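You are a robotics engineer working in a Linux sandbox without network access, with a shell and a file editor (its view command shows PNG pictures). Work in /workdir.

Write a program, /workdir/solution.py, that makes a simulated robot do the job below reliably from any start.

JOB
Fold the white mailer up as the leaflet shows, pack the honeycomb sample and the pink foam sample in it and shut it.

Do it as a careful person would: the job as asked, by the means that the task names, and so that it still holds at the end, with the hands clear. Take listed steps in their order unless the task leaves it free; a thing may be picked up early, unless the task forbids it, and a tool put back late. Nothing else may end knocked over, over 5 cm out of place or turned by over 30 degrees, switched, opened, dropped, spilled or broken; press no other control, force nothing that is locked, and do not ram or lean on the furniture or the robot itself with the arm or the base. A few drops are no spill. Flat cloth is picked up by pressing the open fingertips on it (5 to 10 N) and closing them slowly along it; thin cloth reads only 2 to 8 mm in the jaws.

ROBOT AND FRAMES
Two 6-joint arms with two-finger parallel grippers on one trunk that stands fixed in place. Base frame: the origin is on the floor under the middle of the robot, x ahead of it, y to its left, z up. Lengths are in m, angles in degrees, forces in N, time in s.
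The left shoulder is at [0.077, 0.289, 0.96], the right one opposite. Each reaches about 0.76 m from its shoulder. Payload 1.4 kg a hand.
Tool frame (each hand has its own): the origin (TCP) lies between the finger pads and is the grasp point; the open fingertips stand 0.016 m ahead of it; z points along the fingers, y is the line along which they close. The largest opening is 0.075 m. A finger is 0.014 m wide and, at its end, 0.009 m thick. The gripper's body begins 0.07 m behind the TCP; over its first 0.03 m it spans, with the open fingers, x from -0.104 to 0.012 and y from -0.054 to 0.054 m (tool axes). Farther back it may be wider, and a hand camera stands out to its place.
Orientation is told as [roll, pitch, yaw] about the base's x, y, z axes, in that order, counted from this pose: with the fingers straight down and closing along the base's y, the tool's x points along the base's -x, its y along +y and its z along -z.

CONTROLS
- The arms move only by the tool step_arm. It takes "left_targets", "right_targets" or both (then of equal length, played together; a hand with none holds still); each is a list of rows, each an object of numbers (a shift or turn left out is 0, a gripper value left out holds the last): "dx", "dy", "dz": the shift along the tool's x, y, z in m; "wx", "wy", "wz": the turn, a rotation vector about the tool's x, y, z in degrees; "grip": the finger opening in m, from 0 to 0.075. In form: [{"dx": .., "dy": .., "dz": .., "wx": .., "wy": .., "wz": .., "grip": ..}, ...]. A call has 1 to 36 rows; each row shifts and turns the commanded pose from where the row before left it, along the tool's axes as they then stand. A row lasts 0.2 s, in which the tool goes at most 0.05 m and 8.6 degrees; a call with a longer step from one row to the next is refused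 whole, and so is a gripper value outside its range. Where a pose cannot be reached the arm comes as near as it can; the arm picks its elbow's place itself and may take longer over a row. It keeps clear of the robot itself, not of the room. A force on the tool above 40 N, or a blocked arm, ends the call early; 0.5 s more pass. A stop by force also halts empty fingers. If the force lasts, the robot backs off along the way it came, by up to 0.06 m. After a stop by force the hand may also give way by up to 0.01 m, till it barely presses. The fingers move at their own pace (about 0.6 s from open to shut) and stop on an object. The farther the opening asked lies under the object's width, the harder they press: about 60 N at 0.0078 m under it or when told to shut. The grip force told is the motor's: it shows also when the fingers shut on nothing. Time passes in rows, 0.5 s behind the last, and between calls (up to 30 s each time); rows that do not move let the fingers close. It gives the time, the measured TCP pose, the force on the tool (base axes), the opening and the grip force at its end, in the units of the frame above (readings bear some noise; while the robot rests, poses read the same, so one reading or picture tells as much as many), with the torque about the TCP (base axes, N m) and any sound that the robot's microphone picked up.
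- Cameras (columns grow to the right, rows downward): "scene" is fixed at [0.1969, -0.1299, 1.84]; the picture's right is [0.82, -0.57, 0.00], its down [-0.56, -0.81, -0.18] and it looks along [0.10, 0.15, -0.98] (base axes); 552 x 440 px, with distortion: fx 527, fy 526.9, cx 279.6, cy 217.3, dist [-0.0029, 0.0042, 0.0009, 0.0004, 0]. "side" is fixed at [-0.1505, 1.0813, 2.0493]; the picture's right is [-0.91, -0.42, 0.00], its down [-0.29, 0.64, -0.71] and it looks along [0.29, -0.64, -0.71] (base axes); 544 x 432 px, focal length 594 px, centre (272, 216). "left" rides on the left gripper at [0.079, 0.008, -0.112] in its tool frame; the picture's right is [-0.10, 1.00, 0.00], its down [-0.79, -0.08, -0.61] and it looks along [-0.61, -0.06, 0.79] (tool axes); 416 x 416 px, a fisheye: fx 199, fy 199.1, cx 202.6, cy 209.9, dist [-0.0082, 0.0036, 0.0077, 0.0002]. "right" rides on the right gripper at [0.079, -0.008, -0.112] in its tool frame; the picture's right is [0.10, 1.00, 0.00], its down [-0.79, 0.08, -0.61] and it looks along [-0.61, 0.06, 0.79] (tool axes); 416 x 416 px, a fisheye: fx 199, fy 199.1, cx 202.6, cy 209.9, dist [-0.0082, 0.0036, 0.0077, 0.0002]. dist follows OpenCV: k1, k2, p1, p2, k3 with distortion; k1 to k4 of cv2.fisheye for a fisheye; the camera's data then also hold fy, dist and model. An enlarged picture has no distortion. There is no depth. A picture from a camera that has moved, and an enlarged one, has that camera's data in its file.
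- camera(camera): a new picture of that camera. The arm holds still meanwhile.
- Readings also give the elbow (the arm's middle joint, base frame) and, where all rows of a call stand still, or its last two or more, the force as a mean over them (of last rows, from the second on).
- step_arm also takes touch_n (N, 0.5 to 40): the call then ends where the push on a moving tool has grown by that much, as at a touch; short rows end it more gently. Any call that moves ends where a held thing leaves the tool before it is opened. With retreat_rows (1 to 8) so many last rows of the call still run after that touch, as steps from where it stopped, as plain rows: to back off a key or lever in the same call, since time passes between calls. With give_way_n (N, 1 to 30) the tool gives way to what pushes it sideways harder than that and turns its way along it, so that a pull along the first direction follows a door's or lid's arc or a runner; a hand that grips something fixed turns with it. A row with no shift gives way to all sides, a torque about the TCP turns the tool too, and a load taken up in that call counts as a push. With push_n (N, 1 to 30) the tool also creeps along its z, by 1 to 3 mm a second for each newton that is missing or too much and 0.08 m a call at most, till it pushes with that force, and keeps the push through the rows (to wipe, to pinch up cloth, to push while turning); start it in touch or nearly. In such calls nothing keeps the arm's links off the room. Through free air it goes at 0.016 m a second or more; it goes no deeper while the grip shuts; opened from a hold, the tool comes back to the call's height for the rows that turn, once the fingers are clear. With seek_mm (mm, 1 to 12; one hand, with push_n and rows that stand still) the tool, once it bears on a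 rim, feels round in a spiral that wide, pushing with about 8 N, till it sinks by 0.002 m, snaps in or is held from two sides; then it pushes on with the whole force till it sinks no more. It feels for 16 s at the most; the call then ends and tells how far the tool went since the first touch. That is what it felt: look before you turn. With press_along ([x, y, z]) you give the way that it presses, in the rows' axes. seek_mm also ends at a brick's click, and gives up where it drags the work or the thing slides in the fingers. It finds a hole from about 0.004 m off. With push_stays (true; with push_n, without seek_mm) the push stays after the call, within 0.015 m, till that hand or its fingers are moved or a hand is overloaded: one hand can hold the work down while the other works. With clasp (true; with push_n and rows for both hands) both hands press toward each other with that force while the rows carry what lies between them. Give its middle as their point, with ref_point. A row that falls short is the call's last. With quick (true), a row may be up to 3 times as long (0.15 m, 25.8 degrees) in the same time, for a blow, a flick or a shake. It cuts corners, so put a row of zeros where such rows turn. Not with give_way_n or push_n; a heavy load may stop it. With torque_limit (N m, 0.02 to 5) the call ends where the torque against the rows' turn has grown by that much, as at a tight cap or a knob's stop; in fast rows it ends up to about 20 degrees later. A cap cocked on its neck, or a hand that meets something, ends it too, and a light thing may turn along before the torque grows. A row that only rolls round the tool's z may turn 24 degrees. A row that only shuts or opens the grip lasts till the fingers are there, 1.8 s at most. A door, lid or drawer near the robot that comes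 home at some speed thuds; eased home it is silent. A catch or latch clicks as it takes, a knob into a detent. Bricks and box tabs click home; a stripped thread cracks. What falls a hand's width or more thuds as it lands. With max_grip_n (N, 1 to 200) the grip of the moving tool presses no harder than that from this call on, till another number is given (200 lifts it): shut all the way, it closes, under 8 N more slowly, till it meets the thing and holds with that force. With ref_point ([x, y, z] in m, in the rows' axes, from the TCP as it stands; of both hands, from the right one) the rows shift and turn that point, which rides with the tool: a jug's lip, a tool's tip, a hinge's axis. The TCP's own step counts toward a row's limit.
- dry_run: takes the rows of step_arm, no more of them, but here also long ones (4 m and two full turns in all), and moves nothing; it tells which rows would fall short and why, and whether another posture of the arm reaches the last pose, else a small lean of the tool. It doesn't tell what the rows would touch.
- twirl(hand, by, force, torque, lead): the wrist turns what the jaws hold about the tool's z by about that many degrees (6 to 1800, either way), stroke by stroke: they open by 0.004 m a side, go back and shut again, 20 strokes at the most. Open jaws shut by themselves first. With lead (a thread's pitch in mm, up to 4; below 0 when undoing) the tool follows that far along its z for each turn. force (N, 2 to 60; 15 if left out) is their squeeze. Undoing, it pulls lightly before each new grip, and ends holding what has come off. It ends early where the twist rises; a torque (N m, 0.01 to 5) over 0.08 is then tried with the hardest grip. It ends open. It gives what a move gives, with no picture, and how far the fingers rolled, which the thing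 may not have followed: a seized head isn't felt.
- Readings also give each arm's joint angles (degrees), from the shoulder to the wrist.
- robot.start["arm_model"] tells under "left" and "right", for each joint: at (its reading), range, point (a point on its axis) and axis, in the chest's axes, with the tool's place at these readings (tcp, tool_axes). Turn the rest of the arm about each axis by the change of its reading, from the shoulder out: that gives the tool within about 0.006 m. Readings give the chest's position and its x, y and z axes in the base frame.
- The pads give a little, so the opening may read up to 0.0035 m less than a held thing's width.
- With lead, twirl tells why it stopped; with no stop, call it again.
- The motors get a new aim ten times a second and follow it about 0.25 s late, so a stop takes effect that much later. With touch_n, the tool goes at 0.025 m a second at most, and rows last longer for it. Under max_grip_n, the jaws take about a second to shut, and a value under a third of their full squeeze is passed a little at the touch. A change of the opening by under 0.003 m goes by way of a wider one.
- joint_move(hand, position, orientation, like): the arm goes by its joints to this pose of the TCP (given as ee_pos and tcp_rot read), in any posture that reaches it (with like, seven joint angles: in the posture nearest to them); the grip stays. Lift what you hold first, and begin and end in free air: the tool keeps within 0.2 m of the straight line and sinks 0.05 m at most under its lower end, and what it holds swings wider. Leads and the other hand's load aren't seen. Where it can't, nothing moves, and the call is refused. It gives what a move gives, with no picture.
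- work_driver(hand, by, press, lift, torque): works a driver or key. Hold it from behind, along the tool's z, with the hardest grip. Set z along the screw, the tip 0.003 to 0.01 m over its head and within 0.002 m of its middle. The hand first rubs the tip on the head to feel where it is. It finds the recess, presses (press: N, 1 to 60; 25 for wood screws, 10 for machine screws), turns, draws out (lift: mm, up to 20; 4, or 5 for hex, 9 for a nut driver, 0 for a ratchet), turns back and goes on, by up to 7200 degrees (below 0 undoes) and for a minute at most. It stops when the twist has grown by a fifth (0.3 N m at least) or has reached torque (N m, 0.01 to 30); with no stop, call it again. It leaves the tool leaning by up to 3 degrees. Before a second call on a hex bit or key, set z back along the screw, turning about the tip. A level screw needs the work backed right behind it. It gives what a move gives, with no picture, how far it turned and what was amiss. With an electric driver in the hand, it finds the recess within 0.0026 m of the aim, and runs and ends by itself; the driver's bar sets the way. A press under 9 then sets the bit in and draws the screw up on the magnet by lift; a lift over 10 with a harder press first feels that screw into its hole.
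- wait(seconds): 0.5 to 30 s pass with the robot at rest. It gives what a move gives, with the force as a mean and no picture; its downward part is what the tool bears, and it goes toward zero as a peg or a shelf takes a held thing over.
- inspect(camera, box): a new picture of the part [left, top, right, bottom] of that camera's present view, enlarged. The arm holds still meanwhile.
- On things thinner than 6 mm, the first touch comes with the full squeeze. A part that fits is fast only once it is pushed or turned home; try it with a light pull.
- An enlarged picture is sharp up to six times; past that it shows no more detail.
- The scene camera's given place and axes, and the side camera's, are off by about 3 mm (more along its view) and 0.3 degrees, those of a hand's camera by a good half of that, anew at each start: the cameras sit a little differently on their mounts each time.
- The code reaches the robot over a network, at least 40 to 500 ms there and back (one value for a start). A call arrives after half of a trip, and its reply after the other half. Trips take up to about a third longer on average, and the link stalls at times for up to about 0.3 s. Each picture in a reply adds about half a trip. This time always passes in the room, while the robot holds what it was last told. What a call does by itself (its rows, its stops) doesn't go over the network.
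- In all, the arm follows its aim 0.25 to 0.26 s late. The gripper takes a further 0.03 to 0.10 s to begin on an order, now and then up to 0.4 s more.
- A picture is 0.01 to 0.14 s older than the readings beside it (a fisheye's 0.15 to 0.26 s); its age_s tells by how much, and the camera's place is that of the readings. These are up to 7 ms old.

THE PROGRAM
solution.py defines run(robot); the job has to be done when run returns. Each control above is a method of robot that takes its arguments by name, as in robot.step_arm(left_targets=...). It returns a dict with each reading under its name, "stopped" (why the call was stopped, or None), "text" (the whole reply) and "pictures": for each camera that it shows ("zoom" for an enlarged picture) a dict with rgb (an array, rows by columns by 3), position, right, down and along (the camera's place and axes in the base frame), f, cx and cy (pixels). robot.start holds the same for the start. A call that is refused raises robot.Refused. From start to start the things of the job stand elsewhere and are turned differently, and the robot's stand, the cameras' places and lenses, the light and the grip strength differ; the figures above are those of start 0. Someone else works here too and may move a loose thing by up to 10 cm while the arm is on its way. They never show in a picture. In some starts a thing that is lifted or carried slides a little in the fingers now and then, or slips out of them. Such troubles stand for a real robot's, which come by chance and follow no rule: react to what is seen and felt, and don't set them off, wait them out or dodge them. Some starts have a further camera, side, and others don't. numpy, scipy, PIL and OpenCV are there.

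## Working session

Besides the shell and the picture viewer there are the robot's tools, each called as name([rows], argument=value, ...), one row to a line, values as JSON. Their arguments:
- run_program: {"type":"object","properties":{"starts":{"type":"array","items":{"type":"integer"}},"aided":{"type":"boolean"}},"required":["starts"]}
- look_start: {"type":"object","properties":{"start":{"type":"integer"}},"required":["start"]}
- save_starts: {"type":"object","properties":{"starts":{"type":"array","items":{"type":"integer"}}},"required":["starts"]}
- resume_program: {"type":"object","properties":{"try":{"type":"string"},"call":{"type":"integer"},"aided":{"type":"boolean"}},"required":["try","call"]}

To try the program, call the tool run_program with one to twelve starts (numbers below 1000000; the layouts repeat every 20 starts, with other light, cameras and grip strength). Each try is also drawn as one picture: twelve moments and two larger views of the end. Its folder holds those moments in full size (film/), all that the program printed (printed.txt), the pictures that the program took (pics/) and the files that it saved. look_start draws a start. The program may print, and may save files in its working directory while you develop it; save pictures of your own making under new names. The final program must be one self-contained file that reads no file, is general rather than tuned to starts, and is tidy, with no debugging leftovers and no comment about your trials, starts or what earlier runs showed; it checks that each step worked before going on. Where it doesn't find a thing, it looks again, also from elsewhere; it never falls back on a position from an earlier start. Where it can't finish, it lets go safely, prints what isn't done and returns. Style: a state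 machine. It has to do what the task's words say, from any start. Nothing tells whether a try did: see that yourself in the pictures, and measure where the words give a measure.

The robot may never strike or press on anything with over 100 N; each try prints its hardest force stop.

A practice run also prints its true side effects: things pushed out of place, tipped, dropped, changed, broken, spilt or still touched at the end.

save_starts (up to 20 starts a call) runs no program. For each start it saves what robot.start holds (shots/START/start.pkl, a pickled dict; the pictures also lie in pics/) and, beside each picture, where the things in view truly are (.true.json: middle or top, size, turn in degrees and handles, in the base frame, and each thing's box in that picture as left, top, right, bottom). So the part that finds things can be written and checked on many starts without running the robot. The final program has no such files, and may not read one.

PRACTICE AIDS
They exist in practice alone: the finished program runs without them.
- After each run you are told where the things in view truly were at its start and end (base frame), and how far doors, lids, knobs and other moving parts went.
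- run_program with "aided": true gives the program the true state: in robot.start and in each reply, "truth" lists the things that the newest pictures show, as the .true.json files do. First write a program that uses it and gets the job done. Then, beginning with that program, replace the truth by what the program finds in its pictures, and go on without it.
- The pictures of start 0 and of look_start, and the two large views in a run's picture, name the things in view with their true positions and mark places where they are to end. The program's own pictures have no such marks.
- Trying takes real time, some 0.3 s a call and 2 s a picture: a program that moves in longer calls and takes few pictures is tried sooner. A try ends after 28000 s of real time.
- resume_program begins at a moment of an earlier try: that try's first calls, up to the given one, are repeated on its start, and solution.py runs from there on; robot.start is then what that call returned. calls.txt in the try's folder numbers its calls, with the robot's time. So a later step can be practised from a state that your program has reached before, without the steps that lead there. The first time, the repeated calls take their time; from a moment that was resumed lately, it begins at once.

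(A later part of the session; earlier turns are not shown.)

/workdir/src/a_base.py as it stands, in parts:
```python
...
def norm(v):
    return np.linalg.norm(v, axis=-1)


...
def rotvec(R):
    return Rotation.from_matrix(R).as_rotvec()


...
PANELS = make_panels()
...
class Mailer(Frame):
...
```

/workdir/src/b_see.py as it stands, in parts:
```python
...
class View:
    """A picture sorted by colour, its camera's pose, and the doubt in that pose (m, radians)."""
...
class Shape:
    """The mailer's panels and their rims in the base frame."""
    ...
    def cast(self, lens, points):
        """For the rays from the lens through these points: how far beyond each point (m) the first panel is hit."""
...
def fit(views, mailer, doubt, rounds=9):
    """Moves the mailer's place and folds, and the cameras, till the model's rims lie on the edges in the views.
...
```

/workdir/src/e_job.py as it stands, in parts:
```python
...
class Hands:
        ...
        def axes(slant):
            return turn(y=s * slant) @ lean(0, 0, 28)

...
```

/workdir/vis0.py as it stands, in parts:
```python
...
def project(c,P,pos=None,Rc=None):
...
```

```bash
cd /workdir; cat src/z_dev.py build.py lg rep.py lib_t.py
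```

```text
# ================= DEV ONLY =================
import pickle,sys,traceback,time
np.set_printoptions(precision=1,suppress=True,linewidth=200)
TXT=open('log.txt','w'); USE_TRUTH=True; STOP=None; START=None; ERRSTOP=True; PICS=True; SEE=False; SNAP=()
def say(*a): print(*a,file=TXT,flush=True)
D=dict(n=0,T={},t=0,gauge=None,looks=0); JOB=None
def short(k):
    w=k.replace('white mailer ','').split()
    if w[0] in SIDE: return w[0]+'_'+('_'.join(w[1:]) if w[-1]=='ear' else w[-1] if w[-1] in('top','wing') else w[1])
    return w[0]
def tiny(k): return ''.join(x[0] for x in k.split('_')).upper() if '_' in k else k[:2]
def tfolds(): return {short(k):t['now'] for k,t in D['T'].items() if 'now' in t}|{'base':D['T']['white mailer']['tilt']}
def tpose(raw=False):
    m=D['T']['white mailer']; x0=np.r_[m['centre'][:2],m['yaw']]; A=tfolds(); O=[(on('base',A,0,0)[:2]/1000,m['centre'][:2])]
    for k,t in D['fresh'].items():
        n=short(k)
        if 'pivot' in t and n.split('_')[-1] not in('ear','wing'): O.append((on(n,A,*PANELS[n].pivot)[:2]/1000,t['pivot'][:2]))
    x=least_squares(lambda x:np.r_[np.concatenate([turn(z=x[2])[:2,:2]@p+x[:2]-q for p,q in O]),(x[2]-x0[2])*.001],x0).x
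    return x if raw else gauged(x)
def gauged(x):
    if D['gauge'] is None: return x
    a,b=D['gauge']; return np.r_[b[:2]+turn(z=b[2]-a[2])[:2,:2]@(x-a)[:2],x[2]+b[2]-a[2]]
def take(r):
    if r.get('truth'):
        D['fresh']={t['name']:t for t in r['truth']}; D['T'].update(D['fresh'])
    D['t']=r.get('time',D['t'])
_call=Rig.call
def call(s,control,**k):
    r=_call(s,control,**k); D['n']+=1; take(r); D['last']=r
    t=[l for l in r['text'].split('\n') if not l.startswith(('left_','right_','chest','time','left joints','right joints','stops so far'))]
    if t and control not in('camera','inspect','joint_move','wait'): say('   !',D['n'],str(t)[:150])
    return r
Rig.call=call
def fstr(F): return ' '.join(f'{tiny(k)}={a:.0f}' for k,a in F.items() if abs(a)>1.5)
def st(tag,*hands):
    b=JOB.box; out=[]
    for h in hands:
        a=JOB.arms[h]; p,R=a.tip(); pw,Rw=a.tip(a.wanted)
        out.append(f'{h[0]}{b.local(p).round().astype(int)} e{((p-pw)@b.R*1000).round().astype(int)} r{np.degrees(norm(rotvec(R@Rw.T))):.0f} f{norm(a.load[:3]):.0f} g{a.opening:.1f}/{D["last"].get(h+"_gripper_force",0):.0f}')
    if D['T']: x=tpose(); out+=[fstr(tfolds()),f'| {b.local(np.r_[x[:2],TABLE])[:2]} {x[2]-b.pose[2]:.1f}']
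    say(D['n'],tag,*[' '.join(o.split()).replace('[ ','[') for o in out])
def where():
    f=sys._getframe(2)
    while f.f_code.co_name in('move','move_both','mb'): f=f.f_back
    return f.f_code.co_name[:12]
_mb=Rig.move_both
def mb(s,paths,**k):
    try: _mb(s,paths,**k)
    finally: st(where(),*paths)
    if where() in SNAP: s.call('camera',camera='left'); s.call('camera',camera='right'); JOB.eyes.overhead(JOB.box.point((0,0,50)),.2)
Rig.move_both=mb
_wait=Rig.wait
def wait(s,t):
    _wait(s,t)
    if t>2: st('waited')
Rig.wait=wait
_cal=Eyes.calibrate
def cal(s,blank,sg):
    p=blank.pose.copy(); t0=time.process_time(); ok=_cal(s,blank,sg); say('cal',ok,len(sg),(blank.pose-p)*[1e3,1e3,1],f'{time.process_time()-t0:.0f}s',*[np.degrees(a.errors[:6]) for a in s.rig.arms.values()])
    if ok and D['T']: D['gauge']=tpose(True),blank.pose.copy()
    return ok
Eyes.calibrate=cal
_fit=fit
def fit(v,m,d,**k):
    r=_fit(v,m,d,**k)
    if not d.any(): say('   fit',round(r[1][0]))
    return r
_search=search
def search(*a):
    p,sc=_search(*a); tr=[(k[:4],(gauged(np.r_[t['centre'][:2],t['yaw']])-p)*[1e3,1e3,1],t['centre'][2],t['tilt']) for k,t in D['T'].items() if k.endswith('sample')]
    say('   search',p.round(3).tolist(),round(sc,2),*(min(tr,key=lambda t:norm(t[1][:2])) if tr else ())); return p,sc
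_measure=Eyes.measure
def measure(s,box,unsure):
    D['looks']+=1; prior=box.pose.copy(),dict(box.folds); seen=[]
    if USE_TRUTH and not SEE:
        if PICS: seen=[s.hand(h) for h in HANDS]+[s.overhead(box.point((0,40,50)))]
    else:
        h,o=s.hand,s.overhead
        s.hand=lambda *a:keep(seen,h(*a)); s.overhead=lambda *a:keep(seen,o(*a))
        try: _measure(s,box,unsure)
        finally: del s.hand,s.overhead
        say('  SAW',(box.pose*[1e3,1e3,1]),fstr(box.folds))
    tr=(tpose(),tfolds(),[short(k) for k in D['fresh']]) if D['T'] else None
    if tr and (SEE or not USE_TRUTH): say('  ERR',(box.pose-tr[0])*[1e3,1e3,1],fstr({k:(box.folds[k]-a)*(abs(box.folds[k]-a)>3) for k,a in tr[1].items()}))
    pickle.dump(dict(state=D['state'],where=sys._getframe(2).f_code.co_name,prior=prior,unsure=unsure,truth=tr,grips=[a.opening for a in s.rig.arms.values()],tips=[a.tip() for a in s.rig.arms.values()],
        views=[(v.picture|{'rgb':cv2.imencode('.png',v.picture['rgb'])[1]},*getattr(v,'first',(v.lens,v.axes)),v.doubt[::3]) for v in seen]),open(f'look{D["n"]:04d}.pkl','wb'))
    if USE_TRUTH: box.place(tr[0]); box.folds.update(tr[1])
    say(D['n'],'LOOK',(box.pose*[1e3,1e3,1]),fstr(box.folds))
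def keep(L,v): v.first=v.lens,v.axes; L.append(v); return v
Eyes.measure=measure
def pack_state(state,visits):
    j=JOB; return pickle.dumps(dict(state=state,visits=visits,D={k:v for k,v in D.items() if k!='last'},arms={h:a.__dict__ for h,a in j.arms.items()},clicks=j.rig.clicks,box=(j.box.pose,j.folds),
        eyes={k:v for k,v in j.eyes.__dict__.items() if k!='rig'}|{'scene':j.eyes.scene|{'rgb':np.zeros(j.eyes.scene['rgb'].shape[:2]+(0,),np.uint8)}},job={k:v for k,v in j.__dict__.items() if k not in('rig','arms','move','eyes','box','folds','views')}))
def unpack_state(robot):
    d=pickle.loads(STATE); j=Job.__new__(Job); j.__dict__.update(d['job']); j.rig=Rig.__new__(Rig); j.rig.robot=robot; j.rig.clicks=d['clicks']; j.arms=j.rig.arms={}
    for h in HANDS: a=j.arms[h]=Arm.__new__(Arm); a.__dict__.update(d['arms'][h])
    j.move=j.rig.move; j.eyes=Eyes.__new__(Eyes); j.eyes.__dict__.update(d['eyes'],rig=j.rig); j.eyes.scene['rgb']=np.zeros(j.eyes.scene['rgb'].shape[:2]+(3,),np.uint8); j.box=Mailer(*d['box']); j.folds=j.box.folds; D.update(d['D'])
    return j,d['state'],d['visits']
def run(robot):
    global JOB
    if STATE: JOB,state,visits=unpack_state(robot); state=START or state
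    else: JOB,state,visits=Job(robot),'survey',Counter()
    job=JOB; take(robot.start); D['last']=robot.start; n=-1
    try:
        while state and visits[state]<5 and not(STOP and state.startswith(STOP)):
            visits[state]+=1; name,*arguments=state.split(); D['state']=state
            if D['n']!=n:
                open(f'{D["n"]}_{state.replace(" ","_")}.ck','wb').write(pack_state(state,visits))
                if state!='survey': job.rig.resend()
            n=D['n']; say('=====',D['n'],state,f't={D["t"]:.0f}')
            try: state=getattr(job,name)(*arguments)
            except Trouble as trouble:
                say('TROUBLE',trouble); print(D['n'],state,trouble)
                if ERRSTOP: break
                job.back_off(); job.look()
        if state: open(f'{D["n"]}_end.ck','wb').write(pack_state(state,visits))
    except Exception: say(traceback.format_exc()); print(traceback.format_exc()[-600:])
    print('END',state,{k:v for k,v in visits.items() if v>2})
"""build.py [dev [RUN ckpt]] -> solution.py"""
import sys,glob,pickle
def source(dev=False,state=None,opts=''):
    s='\n'.join(open(f).read() for f in sorted(glob.glob('/workdir/src/[a-y]_*.py')))
    if dev: s+=f'\nSTATE={state!r}\n'+open('/workdir/src/z_dev.py').read()+'\n'+opts+'\n'
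    return s
if __name__=='__main__':
    a=sys.argv[1:]; opts='\n'.join(x for x in a if '=' in x); a=[x for x in a if '=' not in x]; st=None
    if len(a)>2:
        run=sorted(glob.glob(f'runs/{a[1]}*'))[-1]; st=open(f'{run}/{a[2]}.ck','rb').read(); print('resume',run,'call',a[2].split('_')[0])
    open('solution.py','w').write(source(bool(a),st,opts))
#!/bin/bash
# lg RUN from to  (drops side-wall angles unless ALL=1)
f=$(ls -d runs/$1 | tail -1)/log.txt
sed -n "/===== .* $2/,/===== .* ${3:-zzz}/p" $f | if [ -z "$ALL" ]; then sed -E 's/ (LBE|RBE|LFE|RFE|LO|RO|LT|RT|LI|RI)=[0-9-]+//g'; else cat; fi | cut -c1-${W:-190}
class F:
    def __init__(s,f): s.f=f; s.s=open(f).read()
    def __call__(s,a,b):
        assert s.s.count(a)==1,(s.s.count(a),a); s.s=s.s.replace(a,b); open(s.f,'w').write(s.s)
    def span(s,a,b,new):
        assert s.s.count(a)==1,(s.s.count(a),a); i=s.s.index(a); j=s.s.index(b,i) if b else len(s.s); s.s=s.s[:i]+new+s.s[j:]; open(s.f,'w').write(s.s)
A,B,C,D,E,Z=[F('/workdir/src/'+n+'.py') for n in('a_base','b_see','c_arm','d_eyes','e_job','z_dev')]
import pickle,glob,json,sys,numpy as np,cv2
import build
exec(build.source(),globals())
np.set_printoptions(precision=1,suppress=True,linewidth=200)
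def arms_of(ck):
    d=pickle.load(open(glob.glob('/workdir/runs/'+ck+'.ck')[0],'rb')); A={}
    for h in HANDS: a=A[h]=Arm.__new__(Arm); a.__dict__.update(d['arms'][h])
    return A,d
```

```bash
cd /workdir; ls runs | tail -20; cat > lk.py <<'EOF'
from lib_t import *
def load(f):
    d=pickle.load(open(f,'rb')); d['f']=f.split('runs/')[-1]; return d
def views_of(d):
    return [View(p|{'rgb':cv2.imdecode(p['rgb'],1)},l.copy(),a.copy(),db) for p,l,a,db in d['views']]
def tiny(k): return ''.join(x[0] for x in k.split('_')).upper() if '_' in k else k[:2]
def fstr(F): return ' '.join(f'{tiny(k)}={a:.0f}' for k,a in F.items() if abs(a)>1.5)
FILES=sorted(glob.glob('/workdir/runs/06[2-9]*/look*.pkl')+glob.glob('/workdir/runs/0[7-9]*/look*.pkl'))
if __name__=='__main__':
    for f in FILES:
        if sys.argv[1] in f:
            d=load(f); print(d['f'][-8:-4],d['state'],d['where'],'|',' '.join(map(tiny,d['unsure'])),'|',(d['prior'][0]-d['truth'][0])*[1e3,1e3,1],fstr({k:(a-d['prior'][1][k])*(abs(a-d['prior'][1][k])>3) for k,a in d['truth'][1].items()}))
EOF
python lk.py 063_start10
```

```text
054_start19
055_start19
056_start19
057_start19
058_start19
059_start19
060_start19
061_start17
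061_start19
061_start8
062_start10
062_start19
062_start2
062_start5
063_start10
063_start14
063_start19
063_start2
063_start5
063_start7
0097 place_blank drag |  | [-1.7  5.2  0.4] 
0143 lift_back lift_back |  | [-0.5 -0.9 -0.2] 
0160 lift_back lift_back | ba ba | [-0.1 -0.1 -0. ] 
0170 tip_blank tip_blank | ba ba | [-1.4 -0.2  0. ] 
0193 fold_front fold_front | ba fr ba | [ 2.2 -1.4 -0.4] 
0201 fold_back fold_back | ba | [-0.1 -0.1  0. ] 
0212 fold_back fold_back | ba | [-0.8 -0.3  0.3] 
0226 fold_ears left hold_front |  | [ 2.1 -1.9 -0.6] 
0242 fold_ears left fold_ears | LBE LFE fr ba | [-0.7  0.5  0.3] ba=-4 LBE=4 LFE=4
0253 fold_ears right hold_front |  | [-1.8  0.2  0.4] 
0269 fold_ears right fold_ears | RBE RFE fr ba | [-0.3 -1.9 -0.4] ba=-7 RFE=6
0280 fold_side left fold_side | ba | [4.3 6.5 0.4] 
0296 fold_side left fold_side | LO LT LI | [ 0.2  0.1 -0.4] LBE=4
0318 fold_side left fold_side | LO LT LI ba | [0.4 1.2 0.2] LFE=4 LT=-9 LI=9
0328 fold_side right fold_side |  | [-0.2  2.6  0. ] 
0343 fold_side right fold_side | RO RT RI | [-0.  -0.6  0.4] 
0371 fold_side right fold_side | RO RT RI ba | [-0.9 -1.1 -0.1] RBE=7 RT=-6 RI=6
0385 pack honeycomb hold_front |  | [-4.8  0.1 -0.2] 
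0392 pack honeycomb bring_to |  | [ 0.1 -0.1  0. ] 
0445 pack honeycomb pack |  | [ 0.1 -2.   0.3] 
0498 pack foam pack |  | [ 2.3 -0.4 -0.6] 
0512 fold_tuck hold_front |  | [ 6.5  2.1 -0. ] fr=4
0534 fold_tuck fold_tuck | tu | [-5.5 -2.7 -0.7] fr=-3
0545 fold_wing right hold_front |  | [-7.1  2.   0.1] 
0575 fold_wing right fold_wing | RW tu | [ 0.4 -0.9 -0.1] tu=-4
0586 fold_wing left hold_front |  | [-0.2 -0.7  0.1] 
0619 fold_wing left fold_wing | LW tu | [-0.6  2.3  0.2] 
0632 shut_lid shut_lid |  | [ 2.3 -0.3  1. ] 
0680 shut_lid shut_lid | li tu ba fr | [ 1.6 -2.1 -0. ] 
```

```bash
cd /workdir; cat > sh2.py <<'EOF'
from lk import *
def draw(im,view,m,col=(255,0,0),sc=1):
    sh=Shape(m); vis=sh.cast(view.lens,sh.points)>-0.004
    for p in view.project(sh.points[vis]): cv2.circle(im,tuple(np.clip(p*sc+(sc-1)/2,-1e4,1e4).round().astype(int).tolist()),1,col,-1)
def row(d,h=400,over=True):
    out=[]
    for v in views_of(d):
        im=v.picture['rgb']; sc=h/im.shape[0]; im=cv2.resize(im,None,fx=sc,fy=sc,interpolation=cv2.INTER_AREA if sc<1 else cv2.INTER_CUBIC)
        if over: draw(im,v,Mailer(*d['truth'][:2]),sc=sc)
        out.append(cv2.resize(im,(h,h)) if im.shape[1]!=h else im)
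    im=np.hstack(out); cv2.putText(im,d['f'][4:]+' '+d['state']+' '+d['where'],(3,14),0,.45,(255,255,0),1); return im
if __name__=='__main__':
    run,*ns=sys.argv[1:]
    rows=[row(load(f),330,False) for f in FILES if run+'/' in f and int(f[-8:-4]) in map(int,ns)]
    if len(rows)%2: rows.append(rows[0]*0)
    cv2.imwrite('v/a.png',np.vstack([np.hstack(rows[i:i+2]) for i in range(0,len(rows),2)])[...,::-1])
EOF
python sh2.py 063_start10 160 170 193 212 226 242 269 280 296 318; python -c "
from lk import *
d=load(FILES[-1]); print([ (v.picture['rgb'].shape,v.picture['f']) for v in views_of(d)])"
```

```text
[((416, 416, 3), 199.0), ((416, 416, 3), 199.0), ((443, 552, 3), 910.5)]
```

View /workdir/v/a.png

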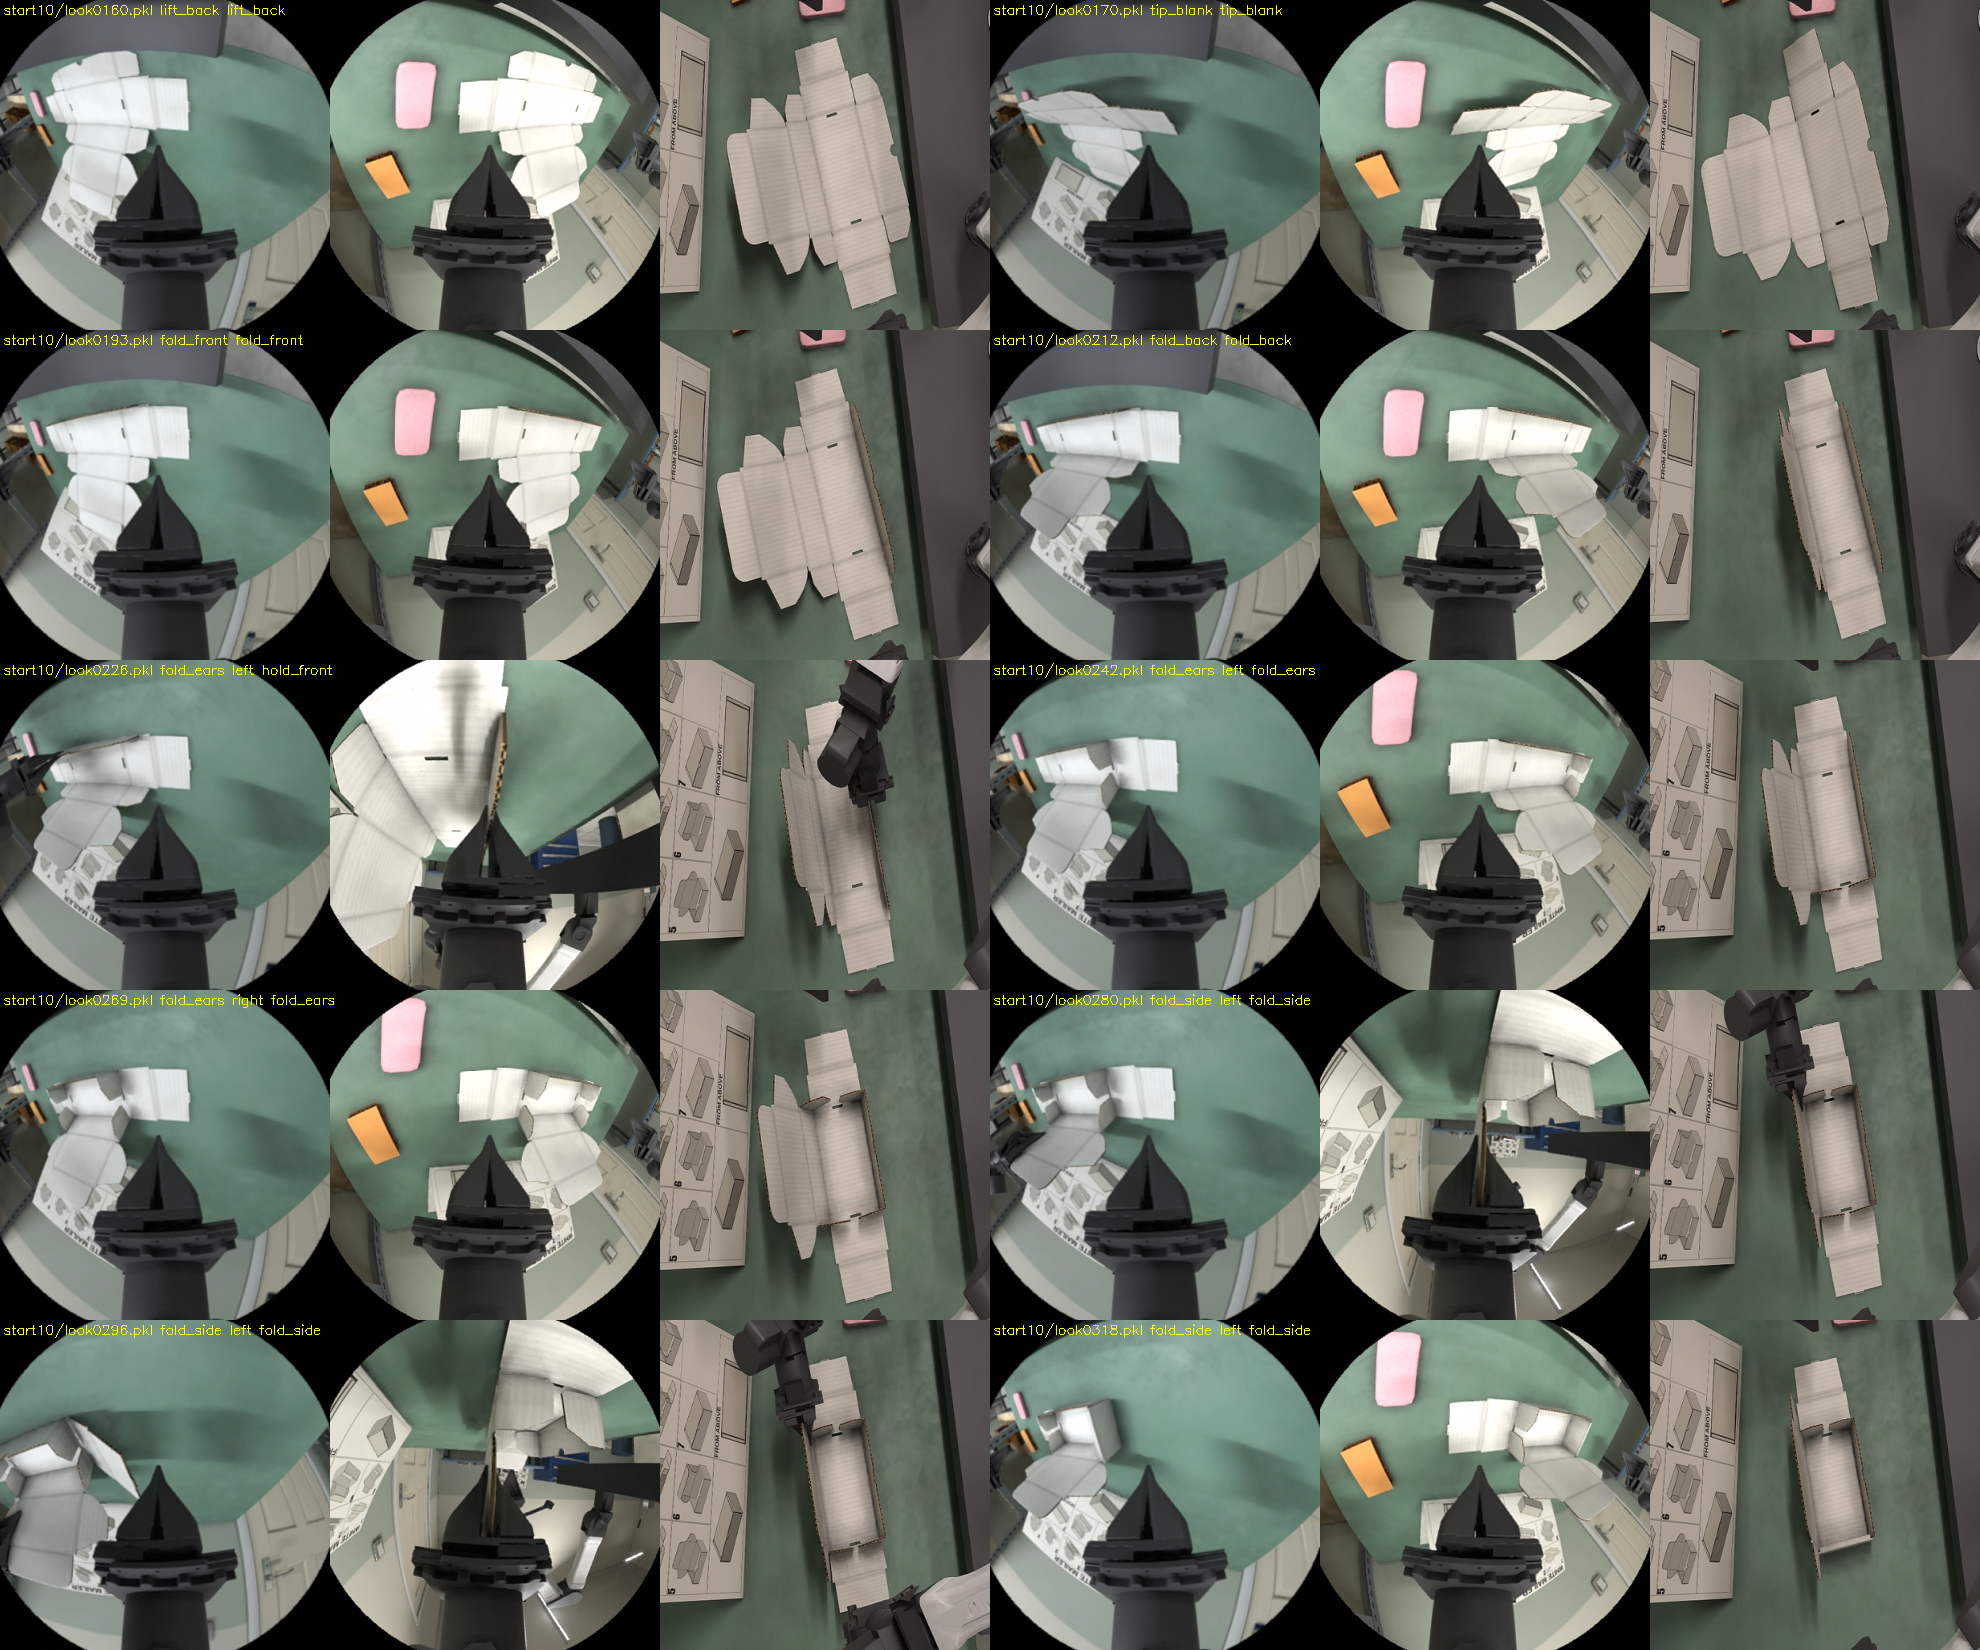

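```bash
cd /workdir; python sh2.py 063_start10 371 385 498 512 534 545 575 619 632 680
```

```text
(no output)
```

View /workdir/v/a.png

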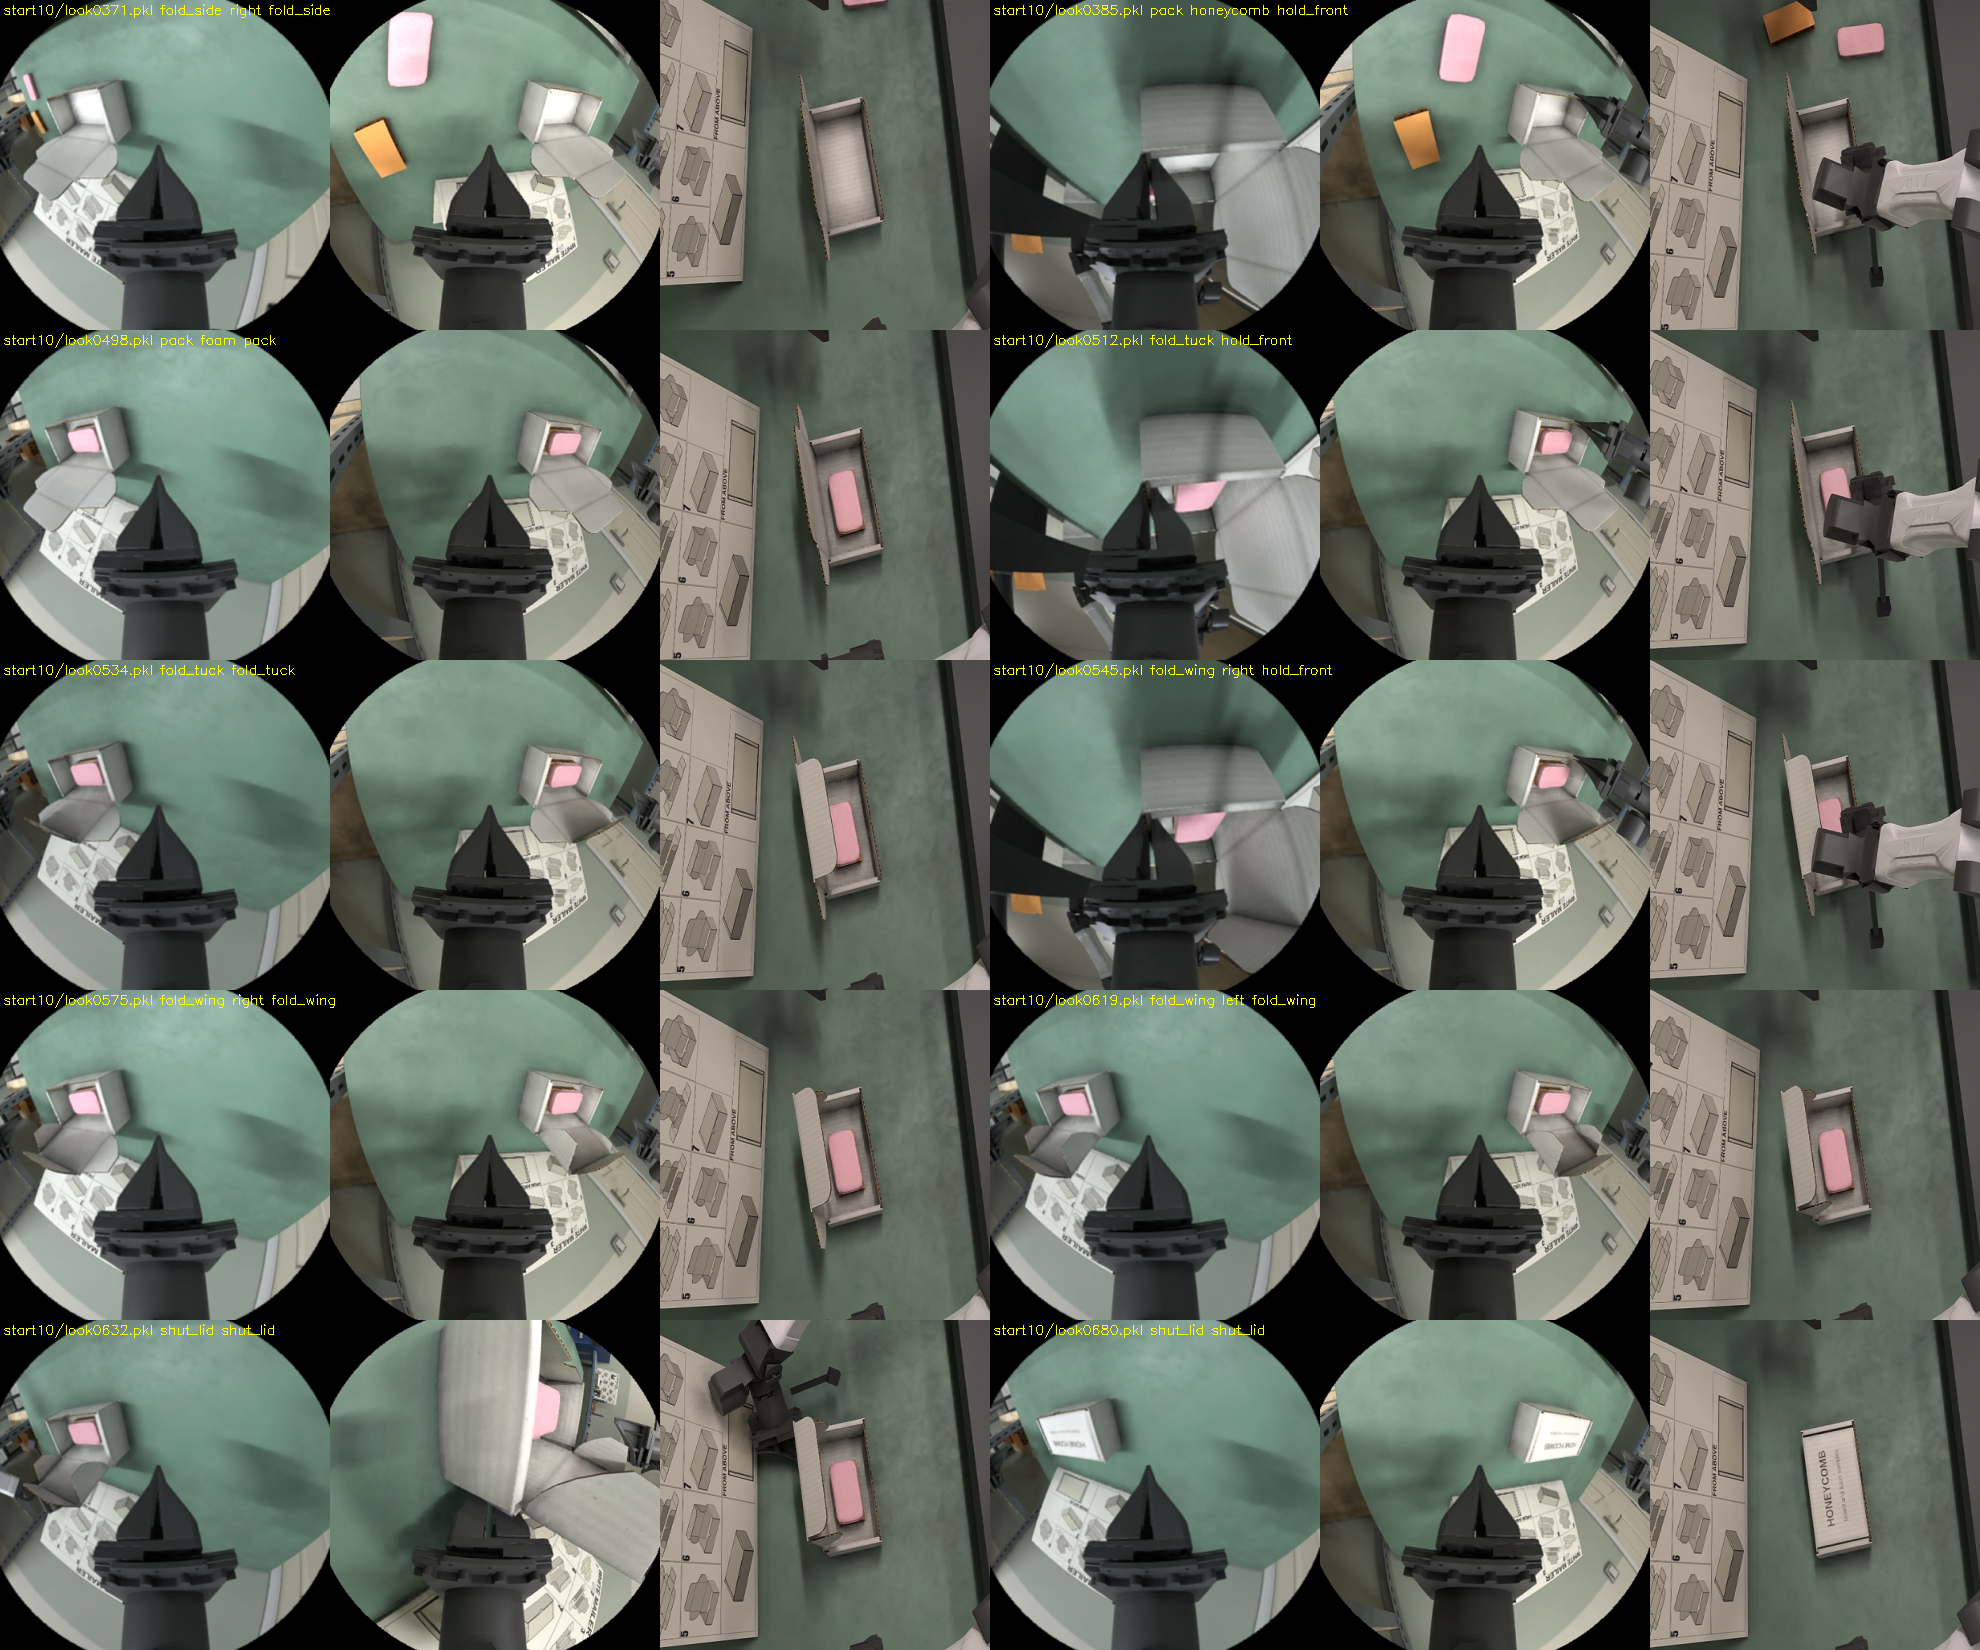

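```bash
cd /workdir; cat > sh3.py <<'EOF'
from sh2 import *
def crop(v,m,h=480,over=None):
    sh=Shape(m); px=v.project(sh.points); c=np.clip((px.min(0)+px.max(0))/2,60,500); r=min(max((px.max(0)-px.min(0)).max()/2+10,60),210); sc=h/2/r
    M=np.array([[sc,0,h/2-sc*c[0]],[0,sc,h/2-sc*c[1]]]); im=cv2.warpAffine(v.picture['rgb'],M,(h,h),flags=cv2.INTER_CUBIC)
    T=lambda p:tuple(np.clip((p@M[:,:2].T+M[:,2])*16,-1e5,1e5).round().astype(int).tolist())
    if over: over(im,T)
    return im
if __name__=='__main__':
    rows=[]
    for a in sys.argv[1:]:
        run,n=a.split(':'); d=load(f'/workdir/runs/{run}/look{int(n):04d}.pkl'); m=Mailer(*d['truth'][:2])
        rows.append(np.hstack([crop(v,m,600) for v in views_of(d)]))
    cv2.imwrite('v/a.png',np.vstack(rows)[...,::-1])
EOF
python lk.py 063_start5 | cut -c1-60 | sed -n '10,12p;26,29p'; python sh3.py 063_start10:269 063_start10:619 063_start10:680
```

```text
0206 fold_ears right hold_front |  | [-2.5  3.6  0.5] 
0222 fold_ears right fold_ears | RBE RFE fr ba | [-0.2 -2.7 
0233 fold_side left fold_side | ba | [ 2.2  3.7 -0.1] 
0513 fold_wing right hold_front |  | [-6.2  0.1  0.5] 
0548 fold_wing right fold_wing | RW tu | [ 0.7 -1.3 -0.4] tu
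0559 fold_wing left hold_front |  | [-4.1 -0.5 -0.3] 
0593 fold_wing left fold_wing | LW tu | [-1.   2.1  0.8] 
```

View /workdir/v/a.png

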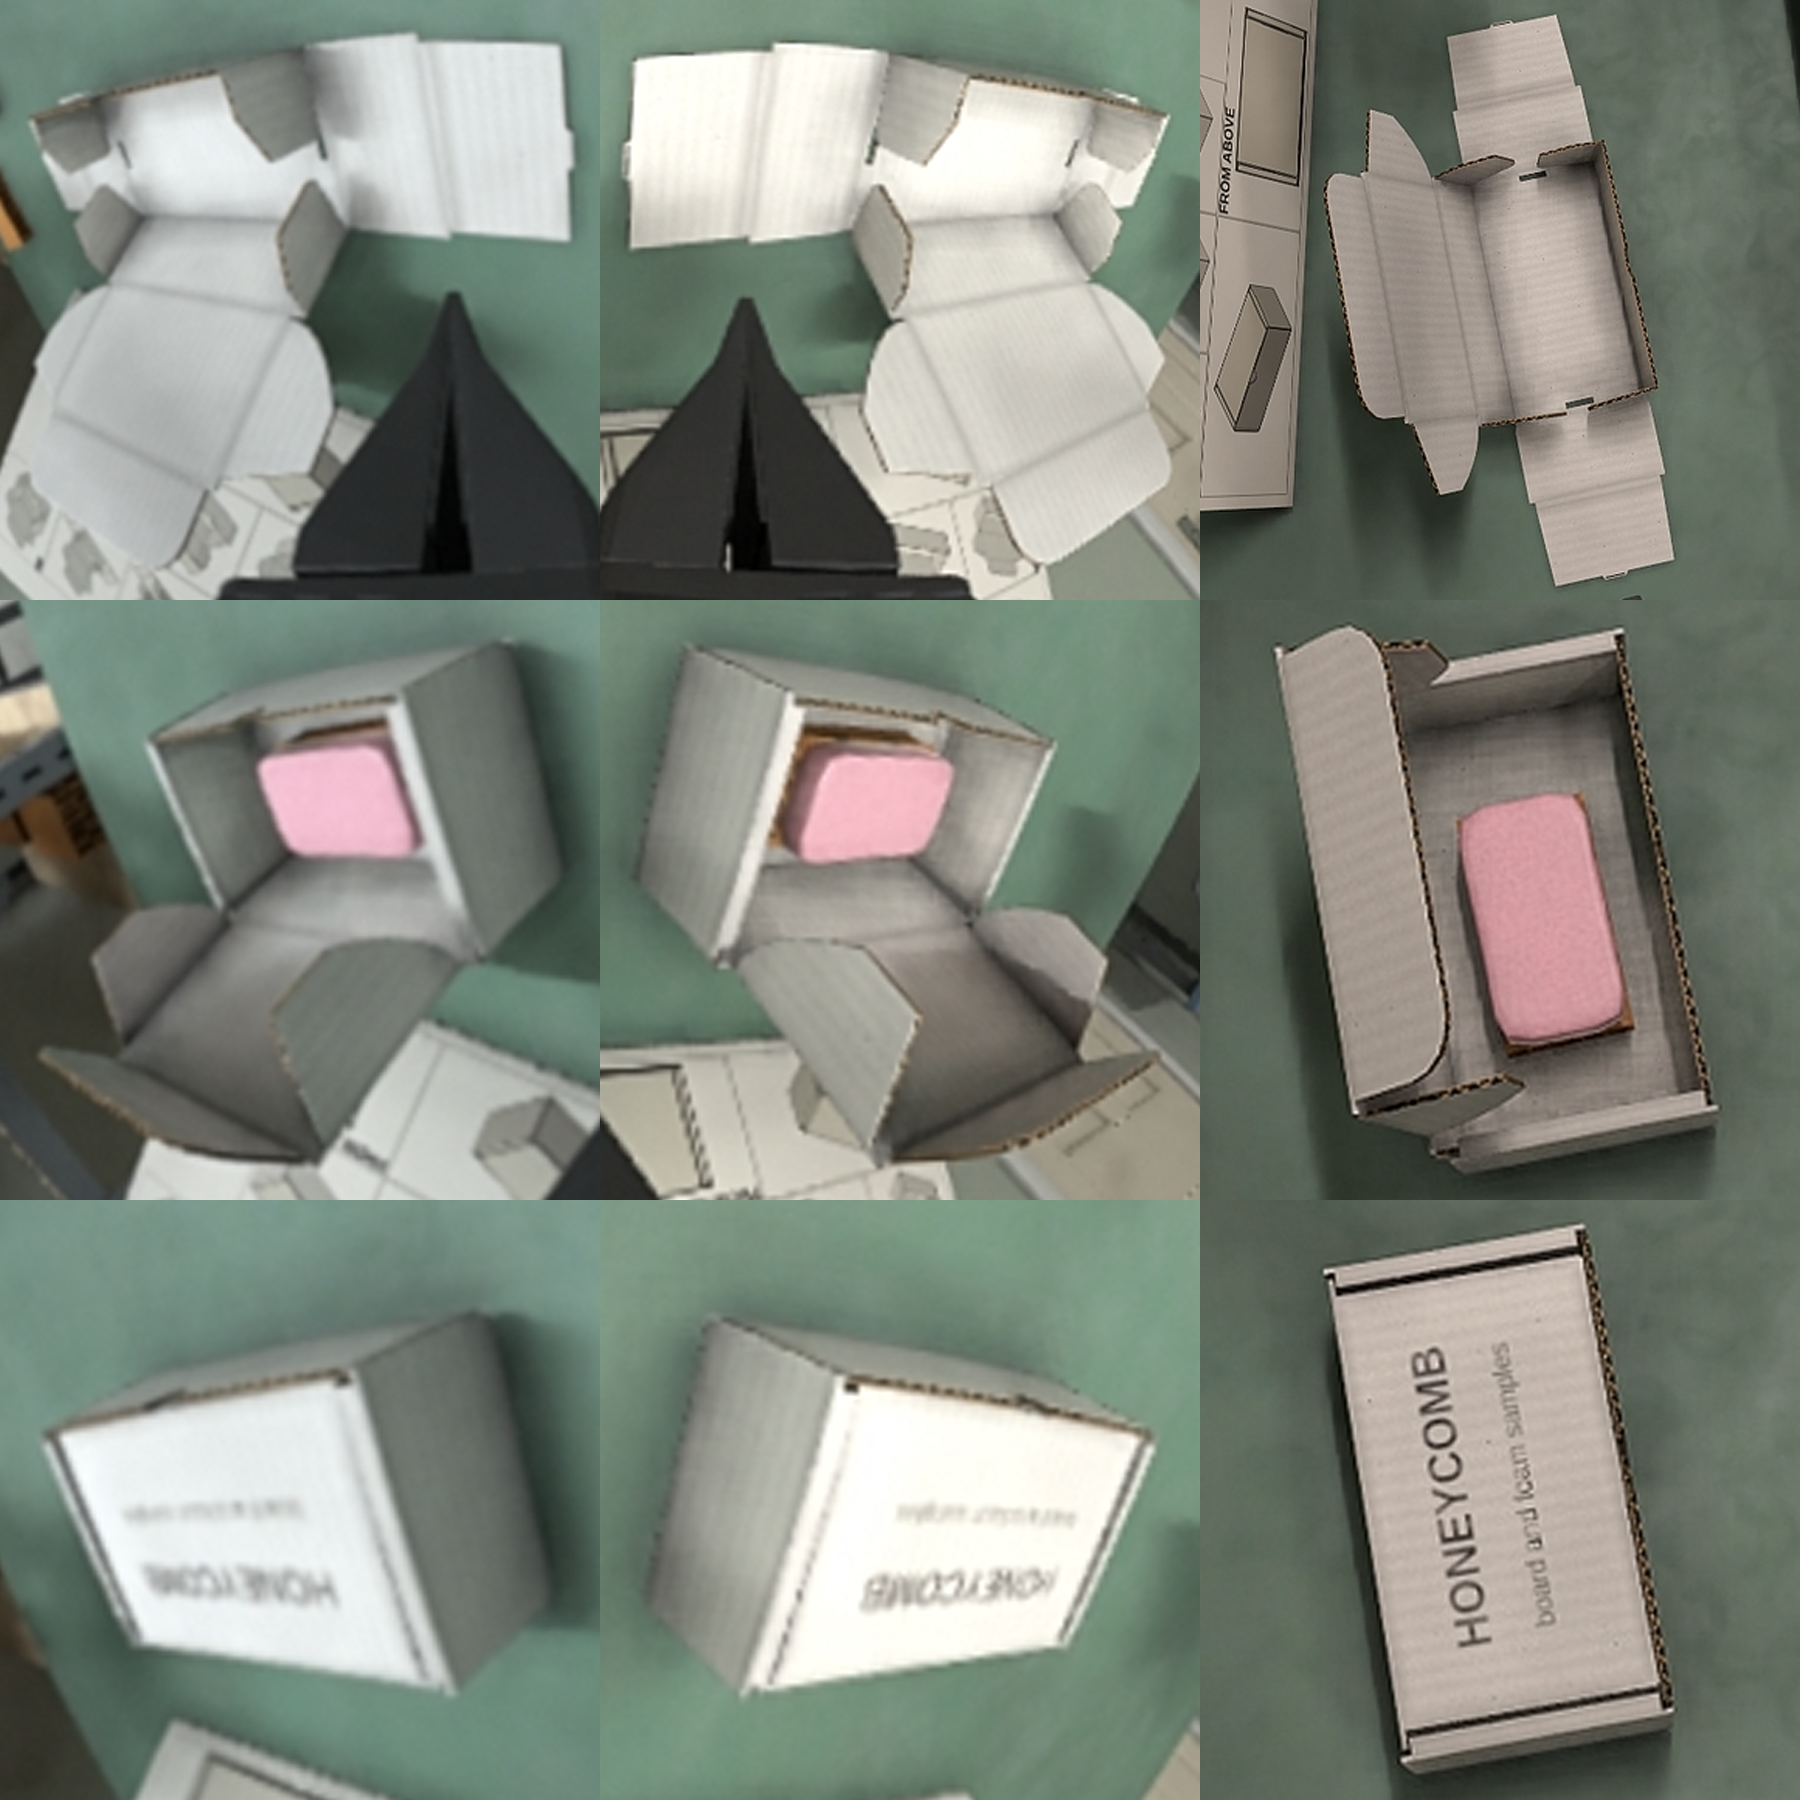

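```bash
cd /workdir; cat > ev0.py <<'EOF'
from lk import *
import time
from multiprocessing import Pool
cv2.setNumThreads(1)
def one(f):
    d=load(f); V=views_of(d); m=Mailer(*d['prior']); t0=time.time()
    doubt=np.array([.005,.005,2]+[8 if n in d['unsure'] else 0.0 if n=='base' else 3 for n in PANELS])
    left,pts=fit(V,m,doubt)
    e=(m.pose-d['truth'][0])*[1e3,1e3,1]
    return d['f'],d['state'],d['where'],e,{k:m.folds[k]-a for k,a in d['truth'][1].items()},pts,time.time()-t0,[( (v.lens-w[1])*1e3,np.degrees(rotvec(v.axes@w[2].T))) for v,w in zip(V,d['views'])]
if __name__=='__main__':
    R=Pool(2).map(one,FILES)
    E=np.array([r[3] for r in R]); print(np.sqrt((E**2).mean(0)),np.abs(E).max(0),np.mean([r[6] for r in R]))
    for run in sorted({r[0].split('/')[0] for r in R}):
        e=np.array([r[3] for r in R if r[0].startswith(run+'/')]); print(run,len(e),e.mean(0),e.std(0))
    for r in R:
        if norm(r[3][:2])>2.5 or abs(r[3][2])>1 or max(map(abs,r[4].values()))>7: print(r[0][4:],r[1],r[2],r[3],fstr({k:a*(abs(a)>4) for k,a in r[4].items()}),np.round(r[5]))
EOF
export OMP_NUM_THREADS=1 OPENBLAS_NUM_THREADS=1; time python ev0.py | cut -c1-170 | head -70
```

```text
[ 2.  18.   5.4] [ 24.7 268.6  81. ] 0.6640039768304911
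062_start10 31 [ 0.4 -0.3  0. ] [0.8 0.6 0.1]
062_start19 5 [  5.1 -53.7 -16.1] [  9.8 107.4  32.5]
062_start2 3 [-0.2  0.6  0.1] [0.2 0.7 0.1]
062_start5 21 [ 0.4 -0.4 -0.1] [0.5 0.5 0.1]
063_start10 29 [ 0.7 -0.3 -0.1] [0.8 0.8 0.1]
063_start14 30 [ 0.5 -0.   0.1] [1.1 0.6 0.1]
063_start19 27 [ 0.3 -0.1  0.1] [1.3 0.7 0.3]
063_start2 15 [ 0.2  0.  -0. ] [0.4 0.4 0.1]
063_start5 31 [ 0.5 -0.4  0. ] [0.7 0.5 0.1]
063_start7 30 [ 0.4 -0.5  0. ] [1.2 0.5 0.1]
start10/look0318.pkl fold_side left fold_side [ 0.7 -0.8  0. ] LFE=-5 LT=5 LI=-8 [ 59. 167. 106.]
start10/look0364.pkl fold_side right fold_side [-0.4 -0.3  0.2] RBE=-8 RT=6 RI=-9 [ 59. 154.  65.]
start10/look0457.pkl fold_tuck hold_front [3.4 0.4 0. ] LO=-5 [ 12. 104.  54.]
start10/look0617.pkl shut_lid shut_lid [ 0.4 -2.5  0.2] fr=-10 li=36 tu=31 [ 76. 142.  64.]
start19/look0143.pkl fold_front fold_front [  24.7 -268.6  -81. ] fr=11 LO=44 ba=-37 [2. 0. 0.]
start5/look0162.pkl fold_back fold_back [-1.4  0.1  0. ] ba=9 ba=11 [138.  73.  95.]
start5/look0279.pkl fold_side left fold_side [ 0.6 -1.1 -0.1] LBE=-7 LT=4 LI=-9 [ 71. 166. 179.]
start5/look0325.pkl fold_side right fold_side [ 0.2 -0.5 -0.2] RBE=-4 RI=-8 RT=6 [ 74. 150. 190.]
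start10/look0318.pkl fold_side left fold_side [-0.  -0.7  0.1] LI=-9 [ 55. 171.  82.]
start10/look0371.pkl fold_side right fold_side [-0.1 -0.2  0. ] RBE=-8 RI=-6 [ 79. 165.  64.]
start10/look0512.pkl fold_tuck hold_front [ 3.4  0.7 -0.1] LO=-5 [ 10. 117.  58.]
start10/look0680.pkl shut_lid shut_lid [ 1.6 -3.3  0. ] li=-5 [160. 220.  81.]
start14/look0236.pkl fold_ears right fold_ears [0.6 0.2 0. ] RFE=-7 [137. 154. 183.]
start14/look0295.pkl fold_side left fold_side [ 0.7 -0.3 -0.1] LT=7 LI=-9 [ 62. 149. 162.]
start14/look0343.pkl fold_side right fold_side [-1.5  0.5 -0. ] RO=-6 RI=-8 [ 71. 120. 148.]
start14/look0489.pkl fold_tuck hold_front [5.  1.  0.1] fr=-5 [ 24.  92. 100.]
start19/look0222.pkl fold_ears right fold_ears [ 0.6 -0.  -0.1] RFE=-8 [132. 149. 199.]
start19/look0278.pkl fold_side left fold_side [ 0.5 -1.1 -0.1] LFE=-5 LT=6 LI=-10 [ 70. 153. 177.]
start19/look0337.pkl fold_side right fold_side [ 0.3  0.3 -0. ] RBE=-7 RT=8 RI=-9 [ 69. 126. 177.]
start19/look0485.pkl fold_tuck hold_front [6.6 2.2 1.2] fr=-7 ba=-6 [ 15.  81. 116.]
start19/look0506.pkl fold_tuck fold_tuck [-2.  -1.7  0.4] fr=5 RO=4 ba=6 [ 59.  89. 187.]
start19/look0547.pkl fold_wing right fold_wing [ 0.1 -0.1 -0. ] tu=13 [112. 146. 217.]
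start2/look0226.pkl fold_ears right fold_ears [ 0.7 -0.  -0.1] RFE=-9 [156. 163. 182.]
start2/look0296.pkl fold_side left fold_side [ 0.7 -0.2 -0.1] LI=19 LT=54 [ 95. 134. 142.]
start5/look0271.pkl fold_side left fold_side [ 0.5 -0.4 -0.1] LBE=-4 LT=4 LI=-7 [ 63. 156. 181.]
start5/look0317.pkl fold_side right fold_side [-0.  -0.3 -0. ] RBE=-7 RI=-9 RT=7 RFE=-5 [ 76. 157. 191.]
start5/look0481.pkl fold_tuck hold_front [3.4 0.4 0.5]  [ 10. 124. 138.]
start7/look0234.pkl fold_ears right fold_ears [ 0.9 -0.1 -0.1] RFE=-8 [123. 165. 190.]
start7/look0282.pkl fold_side left fold_side [-0.4 -0.7  0. ] LBE=-4 LT=6 LI=-9 LFE=-5 [ 69. 171. 199.]
start7/look0345.pkl fold_side right fold_side [-0.4 -0.5 -0.1] RI=-9 RBE=-4 RO=-5 [100. 163. 161.]
start7/look0490.pkl fold_tuck hold_front [ 6.  -0.2  0.3] fr=-7 ba=-5 [12. 94. 87.]
start7/look0512.pkl fold_tuck fold_tuck [-2.  -1.7  0.3] fr=5 ba=5 [ 85. 126. 173.]
start7/look0678.pkl shut_lid shut_lid [ 0.  -1.   0.2] tu=-5 fr=-9 [171. 215. 157.]
real	1m46.617s
user	3m18.832s
sys	0m4.471s
```

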